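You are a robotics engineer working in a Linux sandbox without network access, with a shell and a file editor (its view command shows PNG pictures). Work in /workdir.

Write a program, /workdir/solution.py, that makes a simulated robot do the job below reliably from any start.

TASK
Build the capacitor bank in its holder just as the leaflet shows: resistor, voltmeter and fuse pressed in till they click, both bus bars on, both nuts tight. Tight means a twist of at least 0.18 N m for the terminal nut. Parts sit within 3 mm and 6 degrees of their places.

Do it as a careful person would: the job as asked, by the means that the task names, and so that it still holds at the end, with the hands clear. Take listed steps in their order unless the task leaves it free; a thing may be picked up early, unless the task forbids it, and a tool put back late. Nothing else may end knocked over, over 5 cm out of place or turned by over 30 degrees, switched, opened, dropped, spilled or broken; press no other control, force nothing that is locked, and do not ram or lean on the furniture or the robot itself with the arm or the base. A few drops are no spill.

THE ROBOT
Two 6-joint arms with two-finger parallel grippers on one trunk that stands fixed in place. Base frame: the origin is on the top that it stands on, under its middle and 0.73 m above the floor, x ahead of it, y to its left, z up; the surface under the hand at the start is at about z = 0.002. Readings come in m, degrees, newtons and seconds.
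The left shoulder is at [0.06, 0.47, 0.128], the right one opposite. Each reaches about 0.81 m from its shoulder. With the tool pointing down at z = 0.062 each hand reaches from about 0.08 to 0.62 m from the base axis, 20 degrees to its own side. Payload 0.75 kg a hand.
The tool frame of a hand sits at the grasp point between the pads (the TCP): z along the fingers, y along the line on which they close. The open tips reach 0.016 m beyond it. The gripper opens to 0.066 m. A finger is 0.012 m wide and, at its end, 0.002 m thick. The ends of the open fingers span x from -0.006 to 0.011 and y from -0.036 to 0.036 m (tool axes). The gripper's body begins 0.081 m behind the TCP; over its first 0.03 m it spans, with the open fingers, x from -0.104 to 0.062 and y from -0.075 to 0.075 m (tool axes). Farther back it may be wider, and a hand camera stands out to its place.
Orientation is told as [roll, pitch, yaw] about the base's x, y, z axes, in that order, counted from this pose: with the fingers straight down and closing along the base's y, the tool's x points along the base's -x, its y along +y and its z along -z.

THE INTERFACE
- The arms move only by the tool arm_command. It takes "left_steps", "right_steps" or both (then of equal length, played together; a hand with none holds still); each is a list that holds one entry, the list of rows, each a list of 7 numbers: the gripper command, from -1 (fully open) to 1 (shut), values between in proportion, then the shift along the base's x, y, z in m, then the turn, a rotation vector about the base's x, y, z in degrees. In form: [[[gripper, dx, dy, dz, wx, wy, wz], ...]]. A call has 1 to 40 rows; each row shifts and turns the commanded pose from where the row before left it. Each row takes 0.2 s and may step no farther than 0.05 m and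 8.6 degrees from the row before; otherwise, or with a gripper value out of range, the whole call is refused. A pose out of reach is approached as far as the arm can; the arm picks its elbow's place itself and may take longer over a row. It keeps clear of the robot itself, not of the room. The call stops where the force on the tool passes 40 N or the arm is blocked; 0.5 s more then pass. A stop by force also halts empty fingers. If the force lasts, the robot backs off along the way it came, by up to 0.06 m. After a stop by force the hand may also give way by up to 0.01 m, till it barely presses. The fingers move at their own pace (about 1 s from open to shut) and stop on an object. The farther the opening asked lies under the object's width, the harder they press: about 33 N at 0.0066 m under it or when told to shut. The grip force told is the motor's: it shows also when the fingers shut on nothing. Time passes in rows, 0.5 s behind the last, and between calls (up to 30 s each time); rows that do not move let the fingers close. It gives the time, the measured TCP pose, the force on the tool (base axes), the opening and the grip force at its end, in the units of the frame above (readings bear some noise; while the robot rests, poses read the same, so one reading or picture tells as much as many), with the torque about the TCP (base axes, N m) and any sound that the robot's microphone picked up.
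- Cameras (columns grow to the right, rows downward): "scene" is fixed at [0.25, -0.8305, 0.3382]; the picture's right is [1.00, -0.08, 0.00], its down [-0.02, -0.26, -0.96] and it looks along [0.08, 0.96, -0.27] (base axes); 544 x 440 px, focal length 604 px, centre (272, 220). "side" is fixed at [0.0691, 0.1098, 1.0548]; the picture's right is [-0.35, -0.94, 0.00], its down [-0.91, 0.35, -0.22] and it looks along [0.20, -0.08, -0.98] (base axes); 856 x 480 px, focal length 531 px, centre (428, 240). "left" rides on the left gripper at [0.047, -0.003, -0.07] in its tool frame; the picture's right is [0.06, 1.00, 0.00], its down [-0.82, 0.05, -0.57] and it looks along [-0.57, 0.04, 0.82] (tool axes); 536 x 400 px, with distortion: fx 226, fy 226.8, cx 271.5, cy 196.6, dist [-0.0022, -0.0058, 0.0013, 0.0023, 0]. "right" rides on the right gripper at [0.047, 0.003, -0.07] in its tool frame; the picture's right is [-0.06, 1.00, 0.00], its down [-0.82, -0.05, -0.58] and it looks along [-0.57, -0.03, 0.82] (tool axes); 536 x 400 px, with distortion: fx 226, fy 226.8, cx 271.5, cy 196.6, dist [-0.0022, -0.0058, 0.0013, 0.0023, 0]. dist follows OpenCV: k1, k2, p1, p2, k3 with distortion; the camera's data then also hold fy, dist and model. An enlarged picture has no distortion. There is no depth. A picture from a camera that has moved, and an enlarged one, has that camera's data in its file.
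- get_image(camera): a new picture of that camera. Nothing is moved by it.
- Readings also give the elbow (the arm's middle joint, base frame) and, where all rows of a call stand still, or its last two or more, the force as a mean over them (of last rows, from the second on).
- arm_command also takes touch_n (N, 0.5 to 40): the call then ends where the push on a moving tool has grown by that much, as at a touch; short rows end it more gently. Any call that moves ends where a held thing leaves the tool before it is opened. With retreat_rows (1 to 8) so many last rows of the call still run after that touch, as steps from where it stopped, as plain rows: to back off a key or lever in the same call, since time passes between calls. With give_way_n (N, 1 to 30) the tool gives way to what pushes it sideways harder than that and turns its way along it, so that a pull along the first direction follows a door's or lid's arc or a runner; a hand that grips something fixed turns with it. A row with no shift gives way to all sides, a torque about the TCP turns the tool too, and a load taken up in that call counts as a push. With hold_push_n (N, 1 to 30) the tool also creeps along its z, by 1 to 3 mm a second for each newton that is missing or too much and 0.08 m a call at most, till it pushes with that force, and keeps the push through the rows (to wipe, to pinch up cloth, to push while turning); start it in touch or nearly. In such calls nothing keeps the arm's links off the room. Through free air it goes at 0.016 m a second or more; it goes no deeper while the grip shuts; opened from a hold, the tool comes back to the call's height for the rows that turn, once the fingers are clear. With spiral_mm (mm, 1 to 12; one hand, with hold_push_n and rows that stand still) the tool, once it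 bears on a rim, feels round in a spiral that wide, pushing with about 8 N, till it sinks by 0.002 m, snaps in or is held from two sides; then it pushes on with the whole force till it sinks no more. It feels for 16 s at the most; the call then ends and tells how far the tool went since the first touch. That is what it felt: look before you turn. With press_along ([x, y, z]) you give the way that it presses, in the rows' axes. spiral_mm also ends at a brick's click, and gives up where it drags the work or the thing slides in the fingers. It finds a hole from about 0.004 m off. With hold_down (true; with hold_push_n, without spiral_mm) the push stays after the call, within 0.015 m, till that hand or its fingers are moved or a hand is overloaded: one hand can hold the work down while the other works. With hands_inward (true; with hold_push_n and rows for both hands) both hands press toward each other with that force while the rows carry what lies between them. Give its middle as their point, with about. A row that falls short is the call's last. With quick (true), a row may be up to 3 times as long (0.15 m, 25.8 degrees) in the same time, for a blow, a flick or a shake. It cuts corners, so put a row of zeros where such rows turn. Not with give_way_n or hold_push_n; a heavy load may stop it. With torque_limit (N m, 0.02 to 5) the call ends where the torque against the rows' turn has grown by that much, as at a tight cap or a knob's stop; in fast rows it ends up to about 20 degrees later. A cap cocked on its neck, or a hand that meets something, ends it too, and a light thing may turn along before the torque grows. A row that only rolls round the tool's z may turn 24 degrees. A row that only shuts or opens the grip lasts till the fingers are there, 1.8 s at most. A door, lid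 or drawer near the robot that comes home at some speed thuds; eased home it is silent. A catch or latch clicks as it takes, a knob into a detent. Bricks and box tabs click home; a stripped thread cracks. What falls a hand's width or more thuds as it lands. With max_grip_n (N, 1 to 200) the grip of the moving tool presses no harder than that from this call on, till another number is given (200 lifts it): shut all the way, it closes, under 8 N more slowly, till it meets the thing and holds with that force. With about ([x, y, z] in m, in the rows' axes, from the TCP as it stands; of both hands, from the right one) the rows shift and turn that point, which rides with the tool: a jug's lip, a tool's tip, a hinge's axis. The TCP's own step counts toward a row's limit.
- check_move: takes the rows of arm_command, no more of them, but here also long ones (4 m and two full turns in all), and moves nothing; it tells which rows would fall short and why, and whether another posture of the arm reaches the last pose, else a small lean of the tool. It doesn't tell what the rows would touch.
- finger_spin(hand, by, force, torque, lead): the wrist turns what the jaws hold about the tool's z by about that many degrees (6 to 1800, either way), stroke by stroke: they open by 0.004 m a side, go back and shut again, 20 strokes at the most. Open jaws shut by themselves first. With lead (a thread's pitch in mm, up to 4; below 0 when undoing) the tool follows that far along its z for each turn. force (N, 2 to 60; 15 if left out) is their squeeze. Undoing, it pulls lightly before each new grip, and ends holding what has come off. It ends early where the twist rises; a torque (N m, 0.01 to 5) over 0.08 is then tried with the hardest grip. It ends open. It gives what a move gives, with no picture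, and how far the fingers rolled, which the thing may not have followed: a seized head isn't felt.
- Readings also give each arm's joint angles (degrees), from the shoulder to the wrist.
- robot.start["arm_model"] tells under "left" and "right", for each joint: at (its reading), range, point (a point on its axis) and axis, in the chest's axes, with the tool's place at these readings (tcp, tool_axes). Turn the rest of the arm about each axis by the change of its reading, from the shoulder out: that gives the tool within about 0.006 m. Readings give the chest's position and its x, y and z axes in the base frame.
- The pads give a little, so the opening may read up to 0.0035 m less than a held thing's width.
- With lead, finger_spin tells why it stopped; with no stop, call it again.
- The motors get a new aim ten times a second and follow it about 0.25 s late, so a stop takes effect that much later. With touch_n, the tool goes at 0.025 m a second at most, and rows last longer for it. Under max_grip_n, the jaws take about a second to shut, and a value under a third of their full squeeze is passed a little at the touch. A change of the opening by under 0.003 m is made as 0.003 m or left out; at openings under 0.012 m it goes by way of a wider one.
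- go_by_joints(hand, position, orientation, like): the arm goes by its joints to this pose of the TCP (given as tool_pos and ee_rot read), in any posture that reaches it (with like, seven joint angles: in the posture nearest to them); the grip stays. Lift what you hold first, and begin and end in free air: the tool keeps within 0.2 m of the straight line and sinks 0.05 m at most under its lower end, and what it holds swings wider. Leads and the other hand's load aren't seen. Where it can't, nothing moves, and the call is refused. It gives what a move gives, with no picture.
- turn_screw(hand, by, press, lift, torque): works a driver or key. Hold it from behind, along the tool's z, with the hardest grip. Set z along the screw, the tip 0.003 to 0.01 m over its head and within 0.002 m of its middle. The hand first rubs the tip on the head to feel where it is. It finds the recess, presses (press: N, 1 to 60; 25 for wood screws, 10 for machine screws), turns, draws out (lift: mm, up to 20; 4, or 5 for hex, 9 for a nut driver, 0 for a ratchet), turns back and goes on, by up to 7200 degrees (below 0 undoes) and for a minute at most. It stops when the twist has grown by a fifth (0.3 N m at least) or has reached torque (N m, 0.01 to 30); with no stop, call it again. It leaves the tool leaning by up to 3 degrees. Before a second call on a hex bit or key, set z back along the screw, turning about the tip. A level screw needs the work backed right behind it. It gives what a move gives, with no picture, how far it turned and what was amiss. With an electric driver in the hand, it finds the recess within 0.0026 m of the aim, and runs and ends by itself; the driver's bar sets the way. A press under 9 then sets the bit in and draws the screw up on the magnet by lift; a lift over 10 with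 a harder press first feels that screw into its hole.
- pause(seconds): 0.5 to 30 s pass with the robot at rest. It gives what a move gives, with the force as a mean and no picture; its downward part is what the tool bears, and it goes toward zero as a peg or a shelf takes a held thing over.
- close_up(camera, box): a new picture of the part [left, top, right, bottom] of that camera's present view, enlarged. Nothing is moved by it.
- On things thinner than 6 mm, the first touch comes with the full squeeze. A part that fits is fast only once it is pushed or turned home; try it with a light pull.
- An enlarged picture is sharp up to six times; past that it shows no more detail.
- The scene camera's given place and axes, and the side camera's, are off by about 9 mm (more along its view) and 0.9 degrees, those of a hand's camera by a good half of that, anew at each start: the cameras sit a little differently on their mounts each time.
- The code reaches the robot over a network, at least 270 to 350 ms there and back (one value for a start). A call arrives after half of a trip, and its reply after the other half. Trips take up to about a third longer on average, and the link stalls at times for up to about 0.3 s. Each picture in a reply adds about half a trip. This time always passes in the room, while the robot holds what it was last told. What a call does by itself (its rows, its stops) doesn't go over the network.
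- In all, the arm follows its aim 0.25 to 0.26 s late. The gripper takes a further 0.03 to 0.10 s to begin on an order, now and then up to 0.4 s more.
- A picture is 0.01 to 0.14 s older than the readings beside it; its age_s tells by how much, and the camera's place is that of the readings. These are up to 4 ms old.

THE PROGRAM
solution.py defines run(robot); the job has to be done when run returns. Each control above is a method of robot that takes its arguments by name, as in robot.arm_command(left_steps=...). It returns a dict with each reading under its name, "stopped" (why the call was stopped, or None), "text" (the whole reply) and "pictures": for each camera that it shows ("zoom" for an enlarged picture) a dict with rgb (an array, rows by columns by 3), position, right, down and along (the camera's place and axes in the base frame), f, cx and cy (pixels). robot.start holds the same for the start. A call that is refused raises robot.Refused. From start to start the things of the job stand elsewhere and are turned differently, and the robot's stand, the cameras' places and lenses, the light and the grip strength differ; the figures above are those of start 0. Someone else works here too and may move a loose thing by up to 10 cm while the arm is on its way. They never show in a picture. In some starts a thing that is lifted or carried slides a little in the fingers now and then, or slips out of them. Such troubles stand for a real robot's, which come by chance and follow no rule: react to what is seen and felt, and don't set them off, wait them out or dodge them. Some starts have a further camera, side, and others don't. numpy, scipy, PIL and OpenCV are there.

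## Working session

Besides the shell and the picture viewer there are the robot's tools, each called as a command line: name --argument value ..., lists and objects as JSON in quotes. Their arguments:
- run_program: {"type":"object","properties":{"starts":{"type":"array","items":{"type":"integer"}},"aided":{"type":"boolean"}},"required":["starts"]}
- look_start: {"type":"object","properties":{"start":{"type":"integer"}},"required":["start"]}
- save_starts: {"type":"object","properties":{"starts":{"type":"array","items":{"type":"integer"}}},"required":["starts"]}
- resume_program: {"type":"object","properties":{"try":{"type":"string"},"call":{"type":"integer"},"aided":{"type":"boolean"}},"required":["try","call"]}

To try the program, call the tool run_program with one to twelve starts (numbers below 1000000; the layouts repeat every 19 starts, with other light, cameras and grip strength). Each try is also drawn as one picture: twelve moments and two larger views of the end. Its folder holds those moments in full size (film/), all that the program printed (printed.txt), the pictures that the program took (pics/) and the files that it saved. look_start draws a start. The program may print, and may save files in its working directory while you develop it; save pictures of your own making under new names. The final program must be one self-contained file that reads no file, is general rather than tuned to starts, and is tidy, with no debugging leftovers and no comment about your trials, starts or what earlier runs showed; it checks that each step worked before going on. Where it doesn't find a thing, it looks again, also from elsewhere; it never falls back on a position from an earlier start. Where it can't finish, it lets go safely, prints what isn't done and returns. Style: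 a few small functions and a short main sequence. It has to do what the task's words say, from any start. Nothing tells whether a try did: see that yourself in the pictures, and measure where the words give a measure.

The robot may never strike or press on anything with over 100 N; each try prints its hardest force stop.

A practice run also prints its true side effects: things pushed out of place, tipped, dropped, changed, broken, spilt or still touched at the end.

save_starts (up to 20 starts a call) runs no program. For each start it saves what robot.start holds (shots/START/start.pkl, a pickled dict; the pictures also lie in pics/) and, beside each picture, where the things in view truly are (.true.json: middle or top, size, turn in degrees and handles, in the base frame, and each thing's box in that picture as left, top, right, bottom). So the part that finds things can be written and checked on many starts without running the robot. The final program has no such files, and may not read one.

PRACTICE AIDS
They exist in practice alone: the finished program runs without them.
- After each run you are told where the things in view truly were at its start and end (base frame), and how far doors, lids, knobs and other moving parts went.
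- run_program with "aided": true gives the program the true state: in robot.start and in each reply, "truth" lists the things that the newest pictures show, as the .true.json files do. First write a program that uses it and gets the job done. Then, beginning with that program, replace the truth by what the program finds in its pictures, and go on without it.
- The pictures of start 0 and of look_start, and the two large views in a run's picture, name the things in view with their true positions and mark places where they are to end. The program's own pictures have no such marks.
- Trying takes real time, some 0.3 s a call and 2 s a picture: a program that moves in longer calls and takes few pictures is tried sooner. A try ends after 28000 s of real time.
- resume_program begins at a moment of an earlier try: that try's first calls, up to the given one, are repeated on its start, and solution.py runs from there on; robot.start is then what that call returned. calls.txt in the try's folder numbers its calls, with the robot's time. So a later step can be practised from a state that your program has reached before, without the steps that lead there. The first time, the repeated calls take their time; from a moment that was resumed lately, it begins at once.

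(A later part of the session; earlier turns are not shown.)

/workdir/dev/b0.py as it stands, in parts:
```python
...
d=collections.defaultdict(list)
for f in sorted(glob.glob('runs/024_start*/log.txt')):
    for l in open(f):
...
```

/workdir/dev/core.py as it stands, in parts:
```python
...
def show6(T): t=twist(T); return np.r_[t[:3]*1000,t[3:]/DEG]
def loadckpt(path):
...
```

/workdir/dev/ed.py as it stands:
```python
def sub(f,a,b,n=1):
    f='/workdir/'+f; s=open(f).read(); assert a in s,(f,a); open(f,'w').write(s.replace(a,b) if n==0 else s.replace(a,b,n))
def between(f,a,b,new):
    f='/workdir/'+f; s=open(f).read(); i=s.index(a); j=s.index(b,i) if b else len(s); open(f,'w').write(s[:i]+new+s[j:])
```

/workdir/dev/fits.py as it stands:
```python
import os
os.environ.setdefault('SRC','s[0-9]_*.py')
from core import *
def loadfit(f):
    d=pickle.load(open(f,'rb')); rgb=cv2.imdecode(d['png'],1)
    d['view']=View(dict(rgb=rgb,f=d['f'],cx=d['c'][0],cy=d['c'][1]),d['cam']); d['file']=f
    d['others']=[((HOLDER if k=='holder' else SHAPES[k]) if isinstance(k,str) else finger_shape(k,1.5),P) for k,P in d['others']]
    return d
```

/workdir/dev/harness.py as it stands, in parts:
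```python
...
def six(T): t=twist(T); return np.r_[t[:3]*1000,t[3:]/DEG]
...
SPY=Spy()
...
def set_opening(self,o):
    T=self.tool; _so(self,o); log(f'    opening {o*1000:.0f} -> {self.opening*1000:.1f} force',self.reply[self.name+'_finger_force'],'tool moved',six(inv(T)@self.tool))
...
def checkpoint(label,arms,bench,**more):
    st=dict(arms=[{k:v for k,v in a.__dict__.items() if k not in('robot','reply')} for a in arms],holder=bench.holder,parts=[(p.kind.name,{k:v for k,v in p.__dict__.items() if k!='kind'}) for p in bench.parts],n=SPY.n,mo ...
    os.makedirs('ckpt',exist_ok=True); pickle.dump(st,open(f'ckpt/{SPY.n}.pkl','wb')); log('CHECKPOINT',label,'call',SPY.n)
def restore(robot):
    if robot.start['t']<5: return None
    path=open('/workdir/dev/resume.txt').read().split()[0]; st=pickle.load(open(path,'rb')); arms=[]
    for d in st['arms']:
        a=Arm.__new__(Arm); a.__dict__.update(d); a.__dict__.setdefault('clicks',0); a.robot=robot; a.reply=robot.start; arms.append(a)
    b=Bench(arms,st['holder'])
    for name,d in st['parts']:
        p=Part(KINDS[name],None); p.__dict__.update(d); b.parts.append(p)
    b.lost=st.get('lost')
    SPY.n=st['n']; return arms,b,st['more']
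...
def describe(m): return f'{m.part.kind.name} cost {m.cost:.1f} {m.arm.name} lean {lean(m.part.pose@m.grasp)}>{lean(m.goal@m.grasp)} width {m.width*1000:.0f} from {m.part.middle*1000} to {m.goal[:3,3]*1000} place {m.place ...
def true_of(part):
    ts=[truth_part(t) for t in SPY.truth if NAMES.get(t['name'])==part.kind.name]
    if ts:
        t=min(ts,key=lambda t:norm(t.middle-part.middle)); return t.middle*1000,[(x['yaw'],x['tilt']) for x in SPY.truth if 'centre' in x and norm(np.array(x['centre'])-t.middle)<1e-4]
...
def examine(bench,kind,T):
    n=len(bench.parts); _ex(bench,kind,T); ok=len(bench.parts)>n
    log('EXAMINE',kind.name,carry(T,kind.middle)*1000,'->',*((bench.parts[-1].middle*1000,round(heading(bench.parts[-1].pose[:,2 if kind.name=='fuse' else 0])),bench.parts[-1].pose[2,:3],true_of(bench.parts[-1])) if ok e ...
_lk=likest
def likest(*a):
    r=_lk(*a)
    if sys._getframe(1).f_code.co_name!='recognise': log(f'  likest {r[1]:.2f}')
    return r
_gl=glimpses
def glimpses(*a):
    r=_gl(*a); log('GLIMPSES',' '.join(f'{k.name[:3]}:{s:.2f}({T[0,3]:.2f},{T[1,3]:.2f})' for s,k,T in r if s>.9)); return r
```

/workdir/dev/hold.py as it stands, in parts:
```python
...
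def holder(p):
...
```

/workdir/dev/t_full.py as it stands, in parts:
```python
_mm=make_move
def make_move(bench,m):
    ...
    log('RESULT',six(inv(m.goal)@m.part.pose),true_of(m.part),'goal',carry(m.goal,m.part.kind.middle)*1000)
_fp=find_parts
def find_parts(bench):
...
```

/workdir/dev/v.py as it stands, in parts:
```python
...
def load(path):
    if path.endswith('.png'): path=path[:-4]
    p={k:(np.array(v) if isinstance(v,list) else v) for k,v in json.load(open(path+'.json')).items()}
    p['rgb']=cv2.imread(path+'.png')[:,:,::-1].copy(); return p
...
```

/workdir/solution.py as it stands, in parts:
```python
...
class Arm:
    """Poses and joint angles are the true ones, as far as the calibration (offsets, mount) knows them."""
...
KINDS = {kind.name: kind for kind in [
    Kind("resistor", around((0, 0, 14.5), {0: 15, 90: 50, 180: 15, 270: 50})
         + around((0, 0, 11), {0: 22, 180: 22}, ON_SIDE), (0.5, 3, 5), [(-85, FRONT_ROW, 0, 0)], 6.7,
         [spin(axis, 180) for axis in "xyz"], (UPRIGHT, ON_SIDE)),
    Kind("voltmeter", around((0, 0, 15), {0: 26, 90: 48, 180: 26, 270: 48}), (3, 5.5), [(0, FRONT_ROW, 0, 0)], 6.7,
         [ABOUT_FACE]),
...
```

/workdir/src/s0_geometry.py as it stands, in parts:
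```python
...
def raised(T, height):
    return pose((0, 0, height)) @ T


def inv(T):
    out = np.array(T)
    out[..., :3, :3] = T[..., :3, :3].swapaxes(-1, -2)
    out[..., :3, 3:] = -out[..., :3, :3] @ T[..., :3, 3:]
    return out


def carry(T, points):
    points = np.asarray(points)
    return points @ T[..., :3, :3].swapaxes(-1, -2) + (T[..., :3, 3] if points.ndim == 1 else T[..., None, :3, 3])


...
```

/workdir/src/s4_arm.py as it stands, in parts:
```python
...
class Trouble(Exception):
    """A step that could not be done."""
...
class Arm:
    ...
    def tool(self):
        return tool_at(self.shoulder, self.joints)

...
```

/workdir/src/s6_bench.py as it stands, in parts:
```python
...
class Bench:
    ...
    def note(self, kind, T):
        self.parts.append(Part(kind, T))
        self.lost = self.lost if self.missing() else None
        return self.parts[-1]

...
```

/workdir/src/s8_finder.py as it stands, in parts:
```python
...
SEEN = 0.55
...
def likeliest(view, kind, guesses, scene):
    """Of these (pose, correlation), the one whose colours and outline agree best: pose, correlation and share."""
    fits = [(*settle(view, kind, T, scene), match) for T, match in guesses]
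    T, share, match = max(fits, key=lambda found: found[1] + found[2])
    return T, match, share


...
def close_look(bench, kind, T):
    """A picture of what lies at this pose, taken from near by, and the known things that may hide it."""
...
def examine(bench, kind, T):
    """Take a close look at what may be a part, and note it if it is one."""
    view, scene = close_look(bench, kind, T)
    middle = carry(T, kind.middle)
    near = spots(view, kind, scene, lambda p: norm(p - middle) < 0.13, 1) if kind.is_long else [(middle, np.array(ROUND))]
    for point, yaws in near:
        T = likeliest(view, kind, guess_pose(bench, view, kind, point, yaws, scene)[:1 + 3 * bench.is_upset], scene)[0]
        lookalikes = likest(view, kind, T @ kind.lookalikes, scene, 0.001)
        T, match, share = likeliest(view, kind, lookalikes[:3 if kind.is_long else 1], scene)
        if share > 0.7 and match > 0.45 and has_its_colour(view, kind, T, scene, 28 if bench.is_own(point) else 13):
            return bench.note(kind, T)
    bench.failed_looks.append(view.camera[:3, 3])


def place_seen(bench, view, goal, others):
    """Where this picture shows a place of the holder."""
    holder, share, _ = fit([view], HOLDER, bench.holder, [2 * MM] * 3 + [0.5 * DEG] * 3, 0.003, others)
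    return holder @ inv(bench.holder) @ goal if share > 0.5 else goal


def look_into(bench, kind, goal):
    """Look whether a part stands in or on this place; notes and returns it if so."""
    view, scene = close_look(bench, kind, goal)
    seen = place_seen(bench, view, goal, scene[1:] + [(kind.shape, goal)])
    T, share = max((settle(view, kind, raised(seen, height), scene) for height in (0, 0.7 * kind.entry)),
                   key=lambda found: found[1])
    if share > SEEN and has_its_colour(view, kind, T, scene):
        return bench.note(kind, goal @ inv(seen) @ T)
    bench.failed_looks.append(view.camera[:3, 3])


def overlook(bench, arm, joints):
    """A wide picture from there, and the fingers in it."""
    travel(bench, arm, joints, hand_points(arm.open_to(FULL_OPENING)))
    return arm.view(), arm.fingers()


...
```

View /workdir/pics/a.png

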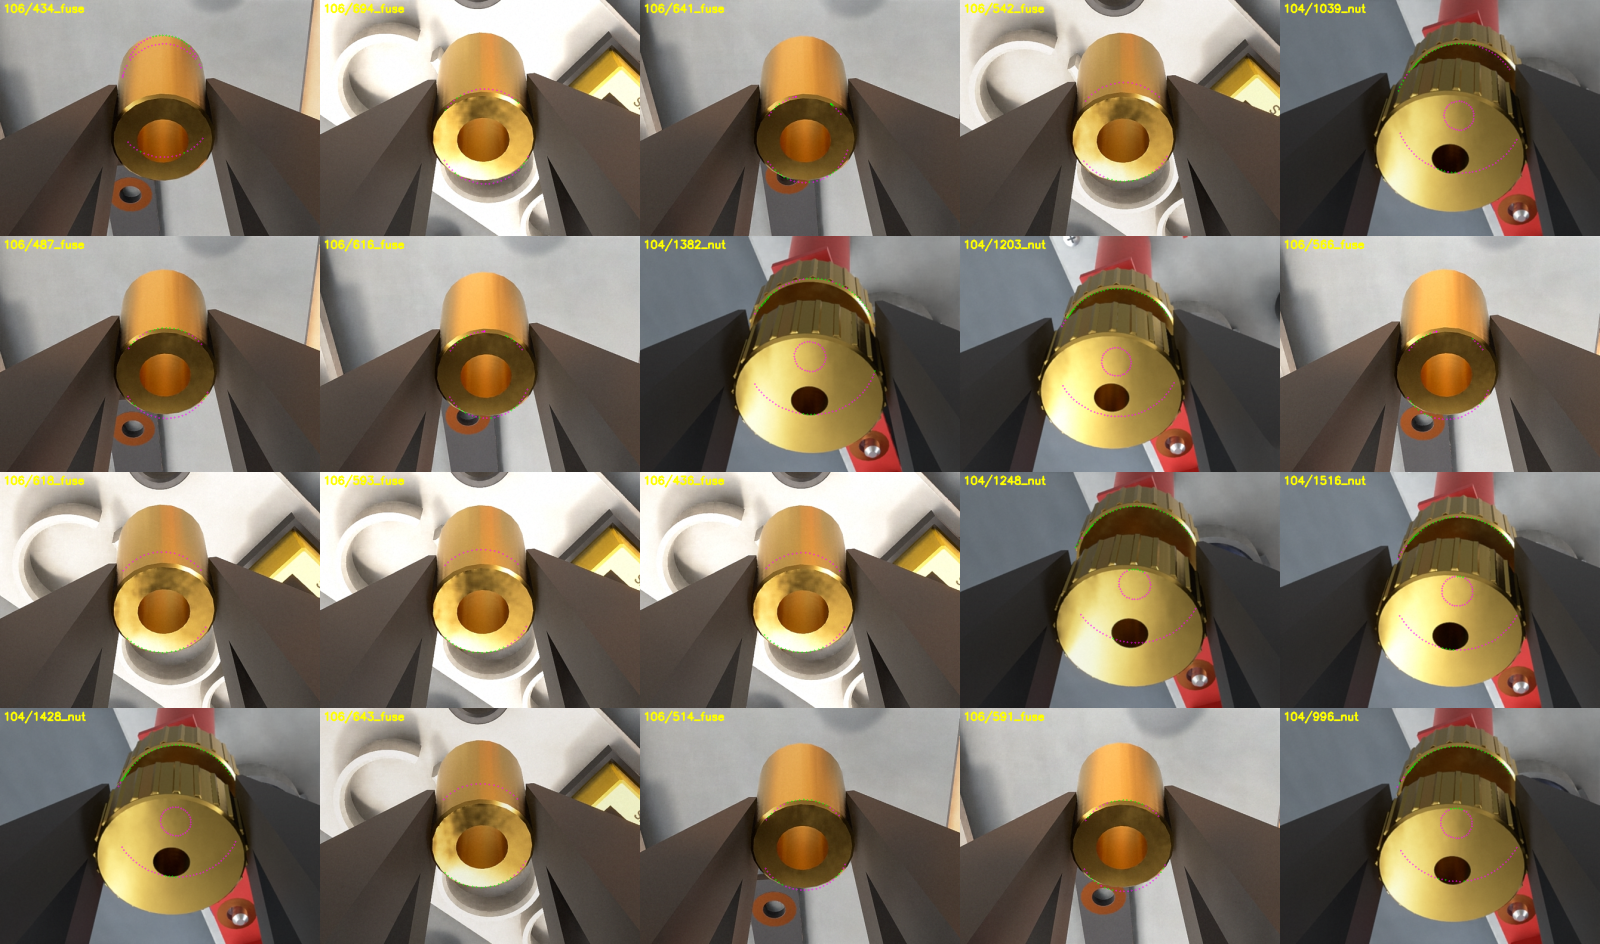

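```bash
cd /workdir/dev; python3 - <<'E'
from ed import *
F='dev/harness.py'
between(F,'_lk=likest',None,'''_lk=likest
def likest(*a):
    r=_lk(*a)
    if sys._getframe(2).f_code.co_name!='glimpses': log('  likest',[round(float(m),3) for _,m in r[:6]])
    return r
_gl=glimpses
def glimpses(bench,kind,*a):
    r=_gl(bench,kind,*a); log('GLIMPSES',kind.name,' '.join(f'({T[0,3]:.2f},{T[1,3]:.2f})' for T in r)); return r
_hc=has_its_colour
def has_its_colour(*a):
    r=_hc(*a)
    if not r: log('  WRONG COLOUR')
    return r
_li=look_into
def look_into(bench,kind,goal):
    p=_li(bench,kind,goal); log('INTO',kind.name,*((six(inv(goal)@p.pose),'foot %.1f'%(1000*carry(inv(goal)@p.pose,kind.foot)[:,2].max()),true_of(p)) if p else ['NOT SEEN'])); return p
''')
between('dev/t_full.py','_mm=make_move','_fp=find_parts','''def logged(step):
    def wrapper(bench,m):
        checkpoint(m.part.kind.name,bench.arms,bench); log('MOVE',describe(m))
        try: step(bench,m)
        except Exception as e:
            log('TROUBLE',repr(e),'hand',m.arm.tool[:3,3]*1000,'opening',m.arm.opening,'truth',true_of(m.part)); raise
        log('RESULT',six(inv(m.goal)@m.part.pose),true_of(m.part),'goal',carry(m.goal,m.part.kind.middle)*1000)
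    return wrapper
put_aside,fit_in=logged(put_aside),logged(fit_in)
''')
sub(F,'n=SPY.n,more=more,lost=bench.lost)','n=SPY.n,more=more,lost=bench.lost,upset=bench.is_upset,mishaps=bench.mishaps)')
sub(F,"b.lost=st.get('lost')","b.lost=st.get('lost'); b.is_upset=st.get('upset',False); b.mishaps=st.get('mishaps',[])")
open('/workdir/dev/drops.py','w').write('''
RNG=[None]; DROPPED=set(); DROP_P=0.25; DROP_KINDS=list(KINDS)
_ct=carry_to
def carry_to(bench,move,goal):
    arm,kind=move.arm,move.part.kind
    if RNG[0] is None: RNG[0]=np.random.default_rng(int(abs(bench.holder[1,3])*1e7))
    rng=RNG[0]
    if sys._getframe(1).f_code.co_name=='bring' and kind.name in DROP_KINDS and kind.name not in DROPPED and rng.random()<DROP_P:
        DROPPED.add(kind.name); u=rng.uniform(0.1,0.99); _f=Arm.follow
        def follow(self,path,rest=2,pace=.04):
            if self is not arm: return _f(self,path,rest,pace)
            way=[self.joints]+list(path); k=u*(len(way)-1); i=int(k)
            _f(self,way[1:i+1]+[way[i]+(k-i)*(way[i+1]-way[i])],0,pace)
            self.set_opening(min(self.opening+.006,.066)); self.set_opening(0)
            log('INDUCED DROP',kind.name,round(u,2),self.tool[:3,3]*1000); print('induced drop',kind.name); raise Trouble('induced drop')
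        Arm.follow=follow
        try: _ct(bench,move,goal)
        finally: Arm.follow=_f
    _ct(bench,move,goal)
''')
F='src/s8_finder.py'
between(F,'def look_into','def overlook','''def look_into(bench, kind, goal):
    """Look whether a part stands in or on this place; notes and returns it if so."""
    view, scene = close_look(bench, kind, goal)
    seen = place_seen(bench, view, goal, scene[1:] + [(kind.shape, goal)])
    guesses = [(seen, 0.05), (raised(seen, 0.7 * kind.entry), 0)]
    guesses += [(seen @ flip, 0) for flip in kind.lookalikes[1:] if kind.is_long]
    T, _, share = likeliest(view, kind, guesses, scene)
    if share > SEEN and has_its_colour(view, kind, T, scene):
        return bench.note(kind, goal @ inv(seen) @ T)
    bench.failed_looks.append(view.camera[:3, 3])


''')
sub(F,'lookalikes[:3 if kind.is_long else 1]','lookalikes if kind.is_long else lookalikes[:1]')
sub(F,'''    """Of these (pose, correlation), the one whose colours and outline agree best: pose, correlation and share."""''','''    """Of these (pose, merit), the best when the found share of its outline is added: pose, merit and share."""''')
E
cat > c4.py <<'E'
# examine on logged pictures
os_=__import__('os'); os_.environ['SRC']='s*_*.py'
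from fits import *
import core,time,re
ims=[]
run=sys.argv[1]; pat=sys.argv[2]
for dname in sorted(glob.glob(f'/workdir/runs/{run}*')):
    log=open(dname+'/log.txt').read(); b=loadckpt(sorted(glob.glob(dname+'/ckpt/*.pkl'))[0])
    for f in sorted(glob.glob(f'{dname}/fits/*_{pat}*.pkl')):
        d=pickle.load(open(f,'rb'))
        if d['who']!='examine': continue
        d=loadfit(f); v=d['view']; kind=KINDS[d['name']]; n=int(os.path.basename(f).split('_')[0])
        core.close_look=lambda *a:(v,d['others']); b.parts=[]; b.is_upset=len(sys.argv)>3
        res=[]; _l=core.likeliest
        def lk(*x): r=_l(*x); res.append(r); return r
        core.likeliest=lk; t=time.time(); examine(b,kind,d['out']); core.likeliest=_l
        old=re.search(r'\[ *%d +[\d.]+\] EXAMINE.*-> (.*)'%n,log).group(1)
        if not res: print(f[18:-4],'no spots',old[:20]); continue
        T,m,sh=res[-1]
        print(f[18:-4].replace('/fits',''),'OK' if b.parts else 'no',f'm {m:.2f} sh {sh:.2f}',show6(inv(d['out'])@T).round(0),f'{time.time()-t:.1f}s','| old','NO' if old=='NO' else old[-48:])
E
(OMP_NUM_THREADS=1 python3 c4.py 024 '[br][le][ad]' > /tmp/a.txt 2>&1 &  OMP_NUM_THREADS=1 python3 c4.py 024 '[fnv]' >/tmp/b.txt 2>&1; wait); cat /tmp/a.txt /tmp/b.txt
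```

```text
start100/057_red_b OK m 0.84 sh 1.00 [ 0. -0.  0. -1.  0.  0.] 1.5s | old 1. ] (array([ 119., -135.,   15.]), [(27.0, 1)])
start100/127_black OK m 0.68 sh 1.00 [-0. -0.  0. -1. -0.  0.] 3.0s | old 1  1. ] (array([102., 116.,  15.]), [(10.0, 1)])
start101/057_red_b OK m 0.82 sh 0.89 [ 0.  0.  0. -1.  0. -0.] 1.7s | old . ] (array([ 128., -142.,   15.]), [(130.0, 0)])
start101/077_black OK m 0.68 sh 1.00 [0. 0. 0. 1. 0. 0.] 2.9s | old   1.] (array([119.,  97.,  15.]), [(-165.0, 1)])
start101/603_black OK m 0.56 sh 0.94 [ 0.  0.  1. -1. -0.  0.] 1.9s | old . 1.] (array([235., 127.,  16.]), [(-150.0, 0)])
start101/613_black OK m 0.56 sh 0.93 [ 0.  0.  1. -1. -0.  0.] 1.8s | old . 1.] (array([235., 127.,  16.]), [(-150.0, 0)])
start101/623_black OK m 0.56 sh 0.93 [ 0.  0.  1. -1. -0.  0.] 1.7s | old . 1.] (array([235., 127.,  16.]), [(-150.0, 0)])
start101/633_black OK m 0.56 sh 0.94 [ 0.  0.  1. -1. -0.  0.] 1.8s | old . 1.] (array([235., 127.,  16.]), [(-150.0, 0)])
start101/643_black OK m 0.56 sh 0.93 [ 0.  0.  1. -1. -0.  0.] 1.9s | old . 1.] (array([235., 127.,  16.]), [(-150.0, 0)])
start101/653_black OK m 0.55 sh 0.93 [ 0.  0.  1. -1. -0.  0.] 1.7s | old . 1.] (array([235., 127.,  16.]), [(-150.0, 0)])
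start101/663_black OK m 0.56 sh 0.94 [ 0.  0.  1. -1. -0.  0.] 1.6s | old . 1.] (array([235., 127.,  16.]), [(-150.0, 0)])
start101/673_black OK m 0.57 sh 0.94 [ 0.  0.  1. -1. -0.  0.] 1.8s | old . 1.] (array([235., 127.,  16.]), [(-150.0, 0)])
start101/683_black OK m 0.56 sh 0.93 [ 0.  0.  1. -1. -0.  0.] 1.7s | old . 1.] (array([235., 127.,  16.]), [(-150.0, 0)])
start101/693_black OK m 0.56 sh 0.93 [ 0.  0.  1. -1. -0.  0.] 1.8s | old . 1.] (array([235., 127.,  16.]), [(-150.0, 0)])
start101/703_black OK m 0.57 sh 0.93 [ 0.  0.  1. -1. -0.  0.] 1.7s | old . 1.] (array([235., 127.,  16.]), [(-150.0, 0)])
start101/713_black OK m 0.56 sh 0.92 [ 0.  0.  1. -1.  0. -0.] 1.7s | old . 1.] (array([235., 127.,  16.]), [(-150.0, 0)])
start102/057_red_b OK m 0.82 sh 0.96 [0. 0. 0. 1. 0. 0.] 1.4s | old .  1.] (array([176., -95.,  15.]), [(167.0, 1)])
start102/060_black OK m 0.52 sh 0.98 [ 0. -0.  0. -0.  0. -0.] 1.5s | old 0. 1.] (array([237., 334.,  16.]), [(131.0, 0)])
start103/057_red_b OK m 0.84 sh 1.00 [ 0. -0.  0.  1.  0.  0.] 1.4s | old   1. ] (array([155., -25.,  14.]), [(-91.0, 0)])
start103/060_black OK m 0.65 sh 0.98 [0. 0. 0. 1. 0. 0.] 1.5s | old   1. ] (array([128., 243.,  14.]), [(-95.0, 0)])
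start104/057_red_b OK m 0.85 sh 1.00 [0. 0. 0. 0. 0. 0.] 2.0s | old  1.] (array([ 491., -311.,   16.]), [(-3.0, 0)])
start104/060_black OK m 0.72 sh 0.98 [ 0. -0.  0. -1.  0.  0.] 1.6s | old .1 1. ] (array([289., 182.,  16.]), [(69.0, 0)])
start105/057_red_b OK m 0.92 sh 0.98 [-0.  0. -0.  1. -0. -0.] 1.4s | old .  1.] (array([261., -26.,  16.]), [(-87.0, 0)])
start105/059_black OK m 0.77 sh 1.00 [-0.  0.  0. -1. -0.  0.] 1.4s | old 1  1. ] (array([161., -57.,  14.]), [(75.0, 0)])
start106/058_black no m 0.42 sh 0.90 [-1.  0. -0. -1. -0. -0.] 1.6s | old NO
start106/061_red_b OK m 0.81 sh 0.94 [0. 0. 0. 1. 0. 0.] 1.5s | old   1.] (array([156., -83.,  15.]), [(-113.0, 0)])
start106/081_black OK m 0.79 sh 0.99 [-54.  -0.  -1.   2.   1.  -0.] 1.7s | old NO
start106/112_black OK m 0.78 sh 1.00 [ 0. -0. -0. -1.  0.  0.] 1.8s | old 0.  1.] (array([256.,  64.,  16.]), [(91.0, 0)])
start107/057_red_b OK m 0.84 sh 0.93 [-0. -0.  0. -0.  0.  0.] 1.4s | old  1.] (array([ 222., -146.,   16.]), [(99.0, 0)])
start107/059_black OK m 0.82 sh 1.00 [ -54.    0.   -0.   -0.    1. -180.] 2.3s | old 1  1. ] (array([118., 127.,  14.]), [(62.0, 0)])
start108/057_red_b OK m 0.91 sh 0.95 [ 0. -0.  0.  1.  0. -0.] 1.5s | old .  1.] (array([257., -67.,  16.]), [(-83.0, 0)])
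start108/060_black OK m 0.82 sh 0.97 [-0. -0.  0. -1. -0.  0.] 1.6s | old 1  1. ] (array([165., 226.,  14.]), [(98.0, 0)])
start109/057_red_b OK m 0.83 sh 1.00 [0. 0. 0. 0. 0. 0.] 1.5s | old   1.] (array([224., -69.,  16.]), [(-100.0, 0)])
start109/060_black OK m 0.77 sh 1.00 [ 0. -0. -0. -1.  0. -0.] 1.5s | old 0.  1.] (array([255., 216.,  16.]), [(80.0, 0)])
start100/070_voltm OK m 0.86 sh 0.86 [-0. -0.  0. -0.  0. -0.] 1.4s | old . 1.] (array([ 276., -237.,   14.]), [(1.0, 0)])
start100/072_fuse OK m 0.89 sh 0.74 [-0.  4. -1.  3. -1.  0.] 0.4s | old   0.1] (array([445., 116.,  11.]), [(69.0, 90)])
start100/075_nut OK m 0.70 sh 0.87 [ 0.  0.  0.  0. -0. -0.] 0.4s | old .] (array([ 434., -308.,   11.]), [(-134.0, 0)])
start100/077_nut no m 0.35 sh 0.88 [-0. -0. -0. -0.  0.  0.] 0.5s | old NO
start100/079_nut no m 0.52 sh 0.18 [-5. -9. -1.  0. -1. 10.] 0.4s | old NO
start100/099_nut OK m 0.84 sh 0.97 [ 0. -0.  0. -0. -0. -0.] 0.2s | old . 1.] (array([472.,  28.,  11.]), [(-104.0, 0)])
start101/069_voltm OK m 0.79 sh 0.99 [ 0.  0. -0.  1. -0. -0.] 1.0s | old  1.] (array([ 458., -375.,   14.]), [(70.0, 0)])
start101/071_fuse OK m 0.89 sh 0.92 [-0.  0. -0. -0.  0.  0.] 0.3s | old 0.] (array([ 443., -186.,   11.]), [(94.0, 90)])
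start101/073_nut OK m 0.79 sh 0.82 [ 0. -0.  0. -0. -0. -0.] 0.4s | old .  1.] (array([273., -17.,  11.]), [(-93.0, 0)])
start101/075_nut OK m 0.80 sh 0.76 [-0. -1. -1. -2.  0. -0.] 0.3s | old  ] (array([ 240., -366.,   10.]), [(-166.0, 9)])
start101/233_fuse no m 0.57 sh 0.64 [  5.  -0.  31. 179.  -0. -18.] 0.4s | old NO
start101/249_fuse no m 0.76 sh 0.60 [-0.  1.  0.  2.  1. -0.] 0.6s | old NO
start101/251_fuse no m 0.77 sh 0.32 [ 2.  3. -0.  0.  1. -0.] 0.6s | old NO
start101/253_fuse no m 0.38 sh 0.20 [-9.  0.  3.  0. 45. -0.] 0.4s | old NO
start101/255_fuse no m 0.50 sh 0.22 [-0. -1. -0. -0. -1. -0.] 0.4s | old NO
start101/257_fuse no m 0.33 sh 0.48 [  13.   -1.   41. -179.   -0.   20.] 0.4s | old NO
start101/259_fuse no m 0.53 sh 0.23 [-0. -0. -4. -0.  0. -0.] 0.5s | old NO
start101/261_fuse no m 0.30 sh 0.32 [ 1.  3.  1. -0. -1. -0.] 0.4s | old NO
start101/281_fuse no m 0.78 sh 0.24 [-0.  1.  1. -0. -0. -0.] 0.3s | old NO
start101/283_fuse no m 0.75 sh 0.61 [  0. -16.  16. -88. -10. -11.] 0.7s | old NO
start101/286_fuse no m 0.52 sh 0.22 [-0. -0. -8.  0. -1. -0.] 0.4s | old NO
start101/288_fuse no m 0.32 sh 0.65 [   2.   -2.   -7.    1.    0. -180.] 0.6s | old NO
start101/291_fuse no m 0.36 sh 0.31 [-3.  3.  4. -1. 25. -0.] 0.4s | old NO
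start101/293_fuse no m 0.39 sh 0.28 [ 3.  6.  2. -1. -4.  0.] 0.4s | old NO
start101/321_fuse no m 0.73 sh 0.77 [ 0. -0. -2.  1.  0.  0.] 0.3s | old NO
start101/323_fuse no m 0.81 sh 0.31 [ 1.  0.  1.  1.  2. -0.] 0.3s | old NO
start101/325_fuse OK m 0.61 sh 0.86 [ 0.  0.  0. -0. -0.  0.] 0.4s | old -0.] (array([154., -92.,   9.]), [(-121.0, 90)])
start102/072_voltm OK m 0.88 sh 0.78 [-0.  0.  0.  0. -0.  0.] 1.7s | old 1.] (array([ 323., -229.,   14.]), [(-73.0, 0)])
start102/074_fuse OK m 0.77 sh 0.82 [ 0.  0. -0. -0. -0.  0.] 0.4s | old -0.] (array([116.,  95.,   9.]), [(-137.0, 90)])
start102/076_nut OK m 0.87 sh 0.96 [ 0.  0.  0.  0. -0.  0.] 0.2s | old 1.] (array([ 371., -145.,   11.]), [(-17.0, 0)])
start102/078_nut OK m 0.85 sh 0.95 [ 0.  0.  0.  0. -0. -0.] 0.2s | old -0.  1.] (array([462.,  41.,  11.]), [(9.0, 0)])
start103/072_voltm OK m 0.88 sh 0.82 [ 0. -0. -0. -0. -0. -0.] 1.6s | old .  1.] (array([481., -46.,  14.]), [(-66.0, 0)])
start103/074_fuse OK m 0.90 sh 0.90 [ 0. -0.  0. -0. -0.  0.] 0.4s | old ] (array([ 401., -158.,   11.]), [(-106.0, 90)])
start103/076_nut OK m 0.83 sh 0.95 [ 0.  0.  0. -0. -0.  0.] 0.2s | old 0. 1.] (array([216., -83.,  11.]), [(178.0, 0)])
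start103/079_nut no m 0.23 sh 0.21 [-24.  -5.   2.   1.   0.   5.] 0.4s | old NO
start103/081_nut no m 0.63 sh 0.21 [ 0.  0. -0.  1. -0.  0.] 0.3s | old NO
start103/101_nut OK m 0.76 sh 0.89 [-0.  0. -0.  2.  0.  0.] 0.3s | old . ] (array([ 381., -268.,   10.]), [(114.0, 8)])
start103/287_fuse OK m 0.78 sh 0.81 [ 0.  1. -4. -1. -0. -7.] 0.3s | old 1.] (array([ 254., -127.,   18.]), [(124.0, 0)])
start104/073_voltm OK m 0.82 sh 0.87 [-0. -0.  0.  0. -0.  0.] 1.3s | old 1.] (array([ 224., -289.,   14.]), [(157.0, 0)])
start104/075_fuse OK m 0.87 sh 0.90 [ 0.  0. -0.  0. -0.  0.] 0.3s | old . -0.] (array([475., -75.,  11.]), [(29.0, 90)])
start104/077_nut no m 0.37 sh 0.90 [-0. -0. -0. -0.  0.  0.] 0.4s | old NO
start104/079_nut no m 0.52 sh 0.17 [-4. -9. -0.  0. -1.  5.] 0.3s | old NO
start104/099_nut OK m 0.90 sh 0.98 [ 0. -0.  0. -0. -0.  0.] 0.2s | old .  1.] (array([452.,  -2.,  11.]), [(-34.0, 0)])
start104/101_nut OK m 0.80 sh 0.99 [ 0. -0.  0. -0. -0. -0.] 0.2s | old .] (array([ 160., -161.,    9.]), [(-167.0, 0)])
start104/262_fuse OK m 0.93 sh 0.90 [-0.  0.  0.  0. -0.  0.] 0.4s | old ] (array([ 239., -102.,   11.]), [(-121.0, 90)])
start104/286_fuse OK m 0.93 sh 0.91 [-0.  0. -0.  0.  0.  0.] 0.3s | old ] (array([ 239., -102.,   11.]), [(-121.0, 90)])
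start104/310_fuse OK m 0.93 sh 0.89 [ 0.  0.  0.  0. -0.  0.] 0.3s | old ] (array([ 239., -102.,   11.]), [(-121.0, 90)])
start104/334_fuse OK m 0.93 sh 0.90 [-0.  0. -0.  0.  0.  0.] 0.4s | old ] (array([ 239., -102.,   11.]), [(-121.0, 90)])
start104/358_fuse OK m 0.93 sh 0.90 [-0.  0.  0.  0.  0.  0.] 0.3s | old ] (array([ 239., -102.,   11.]), [(-121.0, 90)])
start104/382_fuse OK m 0.93 sh 0.90 [-0.  0. -0.  0.  0.  0.] 0.2s | old ] (array([ 239., -102.,   11.]), [(-121.0, 90)])
start104/406_fuse OK m 0.93 sh 0.90 [-0.  0.  0.  0. -0.  0.] 0.4s | old ] (array([ 239., -102.,   11.]), [(-121.0, 90)])
start104/430_fuse OK m 0.93 sh 0.89 [-0.  0.  0.  0. -0.  0.] 0.4s | old ] (array([ 239., -102.,   11.]), [(-121.0, 90)])
start104/454_fuse OK m 0.93 sh 0.90 [ 0.  0.  0.  0. -0. -0.] 0.2s | old ] (array([ 239., -102.,   11.]), [(-121.0, 90)])
start104/804_nut no m 0.52 sh 0.18 [-8. -6. -0. -0. -1. 10.] 0.3s | old NO
start104/820_nut no m 0.50 sh 0.21 [ 1.  0.  2. -0.  2.  0.] 0.3s | old NO
start104/822_nut no m 0.52 sh 0.15 [ 6. -6.  1.  1.  1.  0.] 0.3s | old NO
start104/824_nut no m 0.52 sh 0.17 [ 4. -2. -1.  0.  0. -0.] 0.3s | old NO
start104/826_nut no m 0.57 sh 0.15 [ 0. -0.  0. -0. -0. -0.] 0.3s | old NO
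start104/828_nut no m 0.51 sh 0.23 [ 0. -0.  1. -1. -1.  0.] 0.6s | old NO
start104/848_nut no m 0.61 sh 0.17 [ 4. -6.  0.  1.  1. 10.] 0.8s | old NO
start104/850_nut no m 0.10 sh 0.00 [ 0. -0.  0.  0.  0.  0.] 0.6s | old NO
start104/852_nut no m 0.07 sh 0.20 [ 1. -1.  1. -0.  1.  0.] 0.7s | old NO
start104/854_nut no m 0.38 sh 0.21 [ 1. -6. -0.  0.  1. -0.] 0.5s | old NO
start104/856_nut no m 0.07 sh 0.22 [ 1. -0.  1.  0.  0. -0.] 0.7s | old NO
start104/858_nut no m 0.54 sh 0.20 [ 1.  1. -0. -1.  2.  0.] 0.7s | old NO
start104/860_nut no m 0.49 sh 0.20 [ 4.  4. -0.  0.  0.  5.] 0.7s | old NO
start104/888_nut no m 0.19 sh 0.08 [-10.   4.  10.  -0.   0.  -0.] 0.3s | old NO
start104/890_nut no m 0.12 sh 0.00 [ 1. -0.  0.  0.  0.  0.] 0.3s | old NO
start104/892_nut no m 0.38 sh 0.33 [-1.  4.  1. -0.  1. -5.] 0.3s | old NO
start104/894_nut no m 0.52 sh 0.16 [ 5. -8. -0.  0.  0. -5.] 0.3s | old NO
start104/896_nut no m 0.58 sh 0.12 [ 0. -0.  0. -0. -0.  0.] 0.4s | old NO
start105/073_voltm OK m 0.89 sh 1.00 [-0. -0.  0. -0.  0. -0.] 1.2s | old 0. 1.] (array([458., -93.,  14.]), [(130.0, 0)])
start105/075_fuse OK m 0.85 sh 0.94 [ 0. -0.  0. -0. -0. -0.] 0.2s | old .] (array([ 267., -261.,   11.]), [(-91.0, 91)])
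start105/077_nut OK m 0.88 sh 0.98 [-0.  0.  0.  0.  0. -0.] 0.2s | old  1.] (array([ 357., -147.,   11.]), [(82.0, 0)])
start105/079_nut OK m 0.81 sh 0.99 [-0. -0.  0. -0.  0.  0.] 0.3s | old 0. 1.] (array([460., 125.,  11.]), [(131.0, 0)])
start106/075_voltm OK m 0.49 sh 0.99 [-1.  0. -1.  2.  3.  1.] 1.1s | old NO
start106/077_fuse OK m 0.62 sh 0.87 [ 0.  1. -0.  1. -2.  0.] 0.3s | old 0.] (array([ 247., -160.,   11.]), [(67.0, 90)])
start106/079_nut OK m 0.87 sh 0.96 [ 0. -0.  0. -0. -0.  0.] 0.2s | old 0.  1.] (array([448., -35.,  11.]), [(15.0, 0)])
start106/084_voltm no m 0.06 sh 0.08 [  0.  12.  -0.   0.  -0. 179.] 0.9s | old NO
start106/087_nut no m 0.50 sh 0.18 [-6. -8. -1. -0. -1. -0.] 0.3s | old NO
start106/089_nut no m 0.28 sh 0.30 [ 3. -8.  0.  0.  1. 10.] 0.3s | old NO
start106/091_nut no m -0.08 sh 0.03 [-1. 15. -2.  0. -0.  0.] 0.3s | old NO
start106/115_voltm OK m 0.60 sh 0.95 [-0. -0. -1. -1. -0.  0.] 1.0s | old .] (array([ 371., -252.,   14.]), [(-126.0, 0)])
start106/117_nut no m 0.59 sh 0.19 [ 7. -5.  1.  0.  1.  5.] 0.7s | old NO
start106/119_nut OK m 0.52 sh 0.91 [-0.  0.  0.  0.  0.  0.] 0.2s | old  1.] (array([ 179., -271.,    9.]), [(-5.0, 0)])
start106/246_fuse no m 0.76 sh 0.43 [ 0.  1. -1.  1. -1. -0.] 0.7s | old NO
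start106/248_fuse no m 0.69 sh 0.31 [ 1.  1.  1. -0. -1.  0.] 0.6s | old NO
start106/250_fuse no m 0.49 sh 0.27 [-7.  8.  4. -0. 39. -0.] 0.4s | old NO
start106/252_fuse no m 0.32 sh 0.62 [-15.   1.  -1.  -1.  15.   0.] 0.3s | old NO
start106/268_fuse no m 0.72 sh 0.35 [  0.  -9.  22. -90.  24.  23.] 0.3s | old NO
start106/270_fuse no m 0.76 sh 0.79 [ 0. -0. -1.  1.  0. -0.] 0.3s | old ] (array([ 180., -139.,    9.]), [(-120.0, 90)])
start106/303_fuse no m 0.80 sh 0.23 [-0. -0. -0.  0. -0.  0.] 0.3s | old NO
start106/305_fuse no m 0.47 sh 0.60 [-0. -1.  0.  0.  1.  0.] 0.3s | old NO
start106/321_fuse OK m 0.53 sh 0.77 [ -0.  15.  21.  52.  94. -89.] 0.4s | old NO
start106/323_fuse no m 0.36 sh 0.25 [ 15.   0.  -1.  -0. -33.  -0.] 0.4s | old NO
start106/325_fuse OK m 0.48 sh 0.80 [-3.  1. 11.  1. 29. -0.] 0.3s | old NO
start106/327_fuse no m 0.49 sh 0.61 [  12.   -1.   29. -175.   -0.   43.] 0.4s | old NO
start106/329_fuse no m 0.45 sh 0.21 [  17.    1.   30.   -1. -120.    1.] 0.3s | old NO
start106/331_fuse no m 0.42 sh 0.20 [-0.  0. -2.  0. -0. -0.] 0.3s | old NO
start106/333_fuse no m 0.53 sh 0.22 [-0.  0. 10. -0.  0.  0.] 0.3s | old NO
start106/335_fuse no m 0.47 sh 0.25 [  9.   6.   2.   2. -14.  -0.] 0.3s | old NO
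start106/355_fuse no m 0.71 sh 0.20 [ 1.  1. -1. -1.  1.  0.] 0.6s | old NO
start106/358_fuse no m 0.48 sh 0.21 [-0. -0.  3. -0.  0.  0.] 0.4s | old NO
start106/360_fuse no m 0.44 sh 0.34 [-1. -0.  0.  0. -0. -0.] 0.5s | old NO
start106/363_fuse no m 0.52 sh 0.19 [ 0. -1. -0. -0. -0. -0.] 0.3s | old NO
start106/365_fuse no m 0.39 sh 0.70 [-0.  0.  0. -0.  1.  0.] 0.4s | old NO
start106/367_fuse no m 0.32 sh 0.36 [  7.   3.  34. 178.  -0. -24.] 0.4s | old NO
start106/369_fuse no m 0.10 sh 0.22 [-0.  0.  0.  0. -1. -0.] 0.3s | old NO
start106/397_fuse no m 0.80 sh 0.32 [-1.  2.  2.  0.  1.  0.] 0.3s | old NO
start106/399_fuse OK m 0.76 sh 0.75 [-0.  0. -0.  0. -0.  0.] 0.4s | old ] (array([ 180., -139.,    9.]), [(-120.0, 90)])
start106/407_fuse no m 0.82 sh 0.26 [ 0.  0.  1.  1.  0. -0.] 0.3s | old NO
start106/423_fuse OK m 0.75 sh 0.78 [ 0. -0.  0. -0. -0.  0.] 0.4s | old ] (array([ 180., -139.,    9.]), [(-120.0, 90)])
start107/073_voltm OK m 0.84 sh 1.00 [-0.  0.  0.  0. -0. -0.] 1.2s | old 0.  1.] (array([456.,  68.,  14.]), [(99.0, 0)])
start107/075_fuse OK m 0.90 sh 0.87 [-0.  0. -0.  0.  0. -0.] 0.4s | old .] (array([ 340., -150.,   11.]), [(146.0, 90)])
start107/077_nut OK m 0.46 sh 0.94 [ 0.  0. -0.  0. -0.  0.] 0.2s | old -0.  1.] (array([266.,  76.,  11.]), [(8.0, 0)])
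start107/079_nut OK m 0.78 sh 0.98 [ 0. -0.  0. -0. -0.  0.] 0.2s | old 1.] (array([ 461., -128.,   11.]), [(-46.0, 0)])
start107/822_nut no m 0.55 sh 0.16 [ 4. -7.  2.  1.  0. -0.] 0.7s | old NO
start107/824_nut no m 0.50 sh 0.21 [ -5.  -1.  -2.   1.   0. -10.] 0.7s | old NO
start107/826_nut no m 0.45 sh 0.23 [-0.  1.  1. -0.  2. -5.] 0.7s | old NO
start107/828_nut no m 0.47 sh 0.20 [ 2. -2.  0. -1.  2.  0.] 0.7s | old NO
start107/830_nut no m 0.39 sh 0.25 [ 8. -1.  0. -0. -2. -0.] 0.7s | old NO
start107/850_nut no m 0.64 sh 0.20 [-7. -8. -1.  0. -1.  5.] 0.4s | old NO
start107/853_nut no m 0.09 sh 0.00 [-3.  6.  0.  0.  0.  0.] 0.3s | old NO
start107/856_nut no m 0.48 sh 0.20 [-1.  4.  0. -0.  0. -0.] 0.4s | old NO
start107/858_nut no m 0.54 sh 0.21 [ 0.  0.  0.  1. -0. -0.] 0.4s | old NO
start107/860_nut no m 0.60 sh 0.16 [ 0. -0. -0. -0. -0. -0.] 0.4s | old NO
start107/889_nut no m 0.20 sh 0.00 [-0. -0.  0.  0.  0.  0.] 0.4s | old NO
start107/892_nut no m 0.62 sh 0.18 [-4. -0.  2.  0.  1. -0.] 0.8s | old NO
start107/894_nut no m 0.42 sh 0.18 [ 2.  6. -1. -1. -0. -0.] 0.8s | old NO
start107/896_nut no m 0.10 sh 0.21 [ 1.  0.  1.  0.  0. -0.] 0.8s | old NO
start107/898_nut no m 0.11 sh 0.24 [ 1.  0.  0. -0.  0. -0.] 0.8s | old NO
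start107/900_nut no m 0.50 sh 0.19 [ -5.  -2.  -1.   1.   0. -15.] 0.7s | old NO
start107/902_nut no m 0.30 sh 0.13 [ 0.  0. -0. -0.  0.  0.] 0.8s | old NO
start108/072_fuse OK m 0.86 sh 0.90 [ 0.  0.  0. -0. -0.  0.] 0.4s | old  -0.] (array([485., -90.,  11.]), [(141.0, 90)])
start108/074_nut OK m 0.87 sh 0.94 [-0.  0.  0.  0.  0. -0.] 0.2s | old 1.] (array([ 458., -197.,   11.]), [(-97.0, 0)])
start108/076_nut OK m 0.60 sh 0.99 [-0. -0. -0. -0. -1. -0.] 0.3s | old .  1.] (array([142.,  61.,   9.]), [(-85.0, 0)])
start108/078_voltm OK m 0.77 sh 0.87 [ 0. -0. -0. -0. -0.  0.] 1.7s | old 1.] (array([  98., -133.,   12.]), [(-80.0, 0)])
start109/070_voltm OK m 0.89 sh 0.83 [-0.  0.  0.  0. -0. -0.] 1.0s | old 1.] (array([ 488., -177.,   14.]), [(-86.0, 0)])
start109/072_nut OK m 0.89 sh 0.97 [ 0.  0.  0.  0. -0. -0.] 0.2s | old .  1.] (array([464., -48.,  11.]), [(144.0, 0)])
start109/074_nut OK m 0.89 sh 0.95 [ 0.  0.  0.  0. -0. -0.] 0.2s | old 1.] (array([ 432., -174.,   11.]), [(-61.0, 0)])
start109/079_fuse no m 0.52 sh 0.22 [-0.  1. -1. -0.  1.  0.] 0.4s | old NO
start109/081_fuse no m 0.49 sh 0.21 [ 0.  0.  8. -0. -1. -0.] 0.6s | old NO
start109/083_fuse no m 0.45 sh 0.24 [-1. -1. -0.  0. -3. -0.] 0.4s | old NO
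start109/103_fuse no m 0.81 sh 0.23 [ 0.  0.  1. -0.  1. -0.] 0.4s | old NO
start109/106_fuse no m 0.56 sh 0.26 [   2.    3.   33.    0. -178.   -1.] 0.5s | old NO
start109/108_fuse no m 0.50 sh 0.27 [  1.  -3. -21.   1.   1.  -0.] 0.5s | old NO
start109/111_fuse no m 0.75 sh 0.61 [ 0. -1. -1. -0.  0. -0.] 0.6s | old NO
start109/113_fuse no m 0.50 sh 0.43 [  0.   1. -14.   0.  -3.   0.] 0.4s | old NO
start109/115_fuse no m 0.63 sh 0.48 [-2.  1.  0.  0.  0.  0.] 0.3s | old NO
start109/117_fuse no m 0.17 sh 0.40 [-12.   3.  33. 172.   1.  45.] 0.4s | old NO
start109/120_fuse no m 0.39 sh 0.34 [ 1.  3. -1. -0. -1. -0.] 0.4s | old NO
start109/123_fuse no m 0.64 sh 0.51 [  3. -23.  10. -90.  -0.   2.] 0.6s | old NO
start109/125_fuse no m 0.41 sh 0.18 [-5. -1.  3.  0. -2. -0.] 0.4s | old NO
start109/127_fuse no m 0.04 sh 0.37 [  -9.    5.   36.    0. -176.   -0.] 0.4s | old NO
start109/155_fuse no m 0.84 sh 0.22 [ 0.  5. -1.  0. -0. -0.] 0.3s | old NO
start109/157_fuse no m 0.79 sh 0.75 [ 0. -0. -2.  1.  0.  0.] 0.3s | old  1. ] (array([ 87., -51.,   9.]), [(163.0, 90)])
start109/293_fuse no m 0.79 sh 0.73 [ 0.  0. -1.  1.  0.  0.] 0.3s | old  1. ] (array([ 87., -51.,   9.]), [(163.0, 90)])
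start109/303_fuse no m 0.79 sh 0.74 [ 0.  0. -1.  1.  0. -0.] 0.4s | old   1.] (array([ 87., -51.,   9.]), [(163.0, 90)])
start109/313_fuse no m 0.79 sh 0.73 [ 0. -0. -1.  1.  0.  0.] 0.3s | old   1.] (array([ 87., -51.,   9.]), [(163.0, 90)])
start109/323_fuse no m 0.79 sh 0.74 [ 0. -0. -2.  1.  0.  0.] 0.3s | old  1. ] (array([ 87., -51.,   9.]), [(163.0, 90)])
start109/333_fuse no m 0.79 sh 0.73 [ 0. -0. -1.  1.  0.  0.] 0.3s | old  1. ] (array([ 87., -51.,   9.]), [(163.0, 90)])
start109/343_fuse no m 0.79 sh 0.74 [ 0. -0. -1.  1.  0.  0.] 0.3s | old  1. ] (array([ 87., -51.,   9.]), [(163.0, 90)])
start109/353_fuse no m 0.83 sh 0.31 [-2.  1.  0.  0. -0. -0.] 0.3s | old NO
start109/355_fuse no m 0.79 sh 0.74 [ 0.  0. -1.  1.  0. -0.] 0.4s | old  1. ] (array([ 87., -51.,   9.]), [(163.0, 90)])
start109/365_fuse no m 0.79 sh 0.75 [ 0. -0. -2.  1.  0.  0.] 0.3s | old  1. ] (array([ 87., -51.,   9.]), [(163.0, 90)])
start109/375_fuse no m 0.79 sh 0.73 [ 0.  0. -1.  1.  0. -0.] 0.4s | old   1.] (array([ 87., -51.,   9.]), [(163.0, 90)])
start109/385_fuse no m 0.79 sh 0.73 [ 0.  0. -1.  1. -0.  0.] 0.3s | old   1.] (array([ 87., -51.,   9.]), [(163.0, 90)])
start109/393_fuse no m 0.79 sh 0.74 [ 0. -0. -2.  1.  0.  0.] 0.3s | old  1. ] (array([ 87., -51.,   9.]), [(163.0, 90)])
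start109/403_fuse no m 0.80 sh 0.31 [-0. -0.  0. -0.  0.  0.] 0.3s | old NO
start109/405_fuse no m 0.79 sh 0.75 [ 0. -0. -1.  1.  0.  0.] 0.4s | old  1. ] (array([ 87., -51.,   9.]), [(163.0, 90)])
start109/415_fuse no m 0.79 sh 0.74 [ 0.  0. -1.  1.  0.  0.] 0.3s | old  1. ] (array([ 87., -51.,   9.]), [(163.0, 90)])
```

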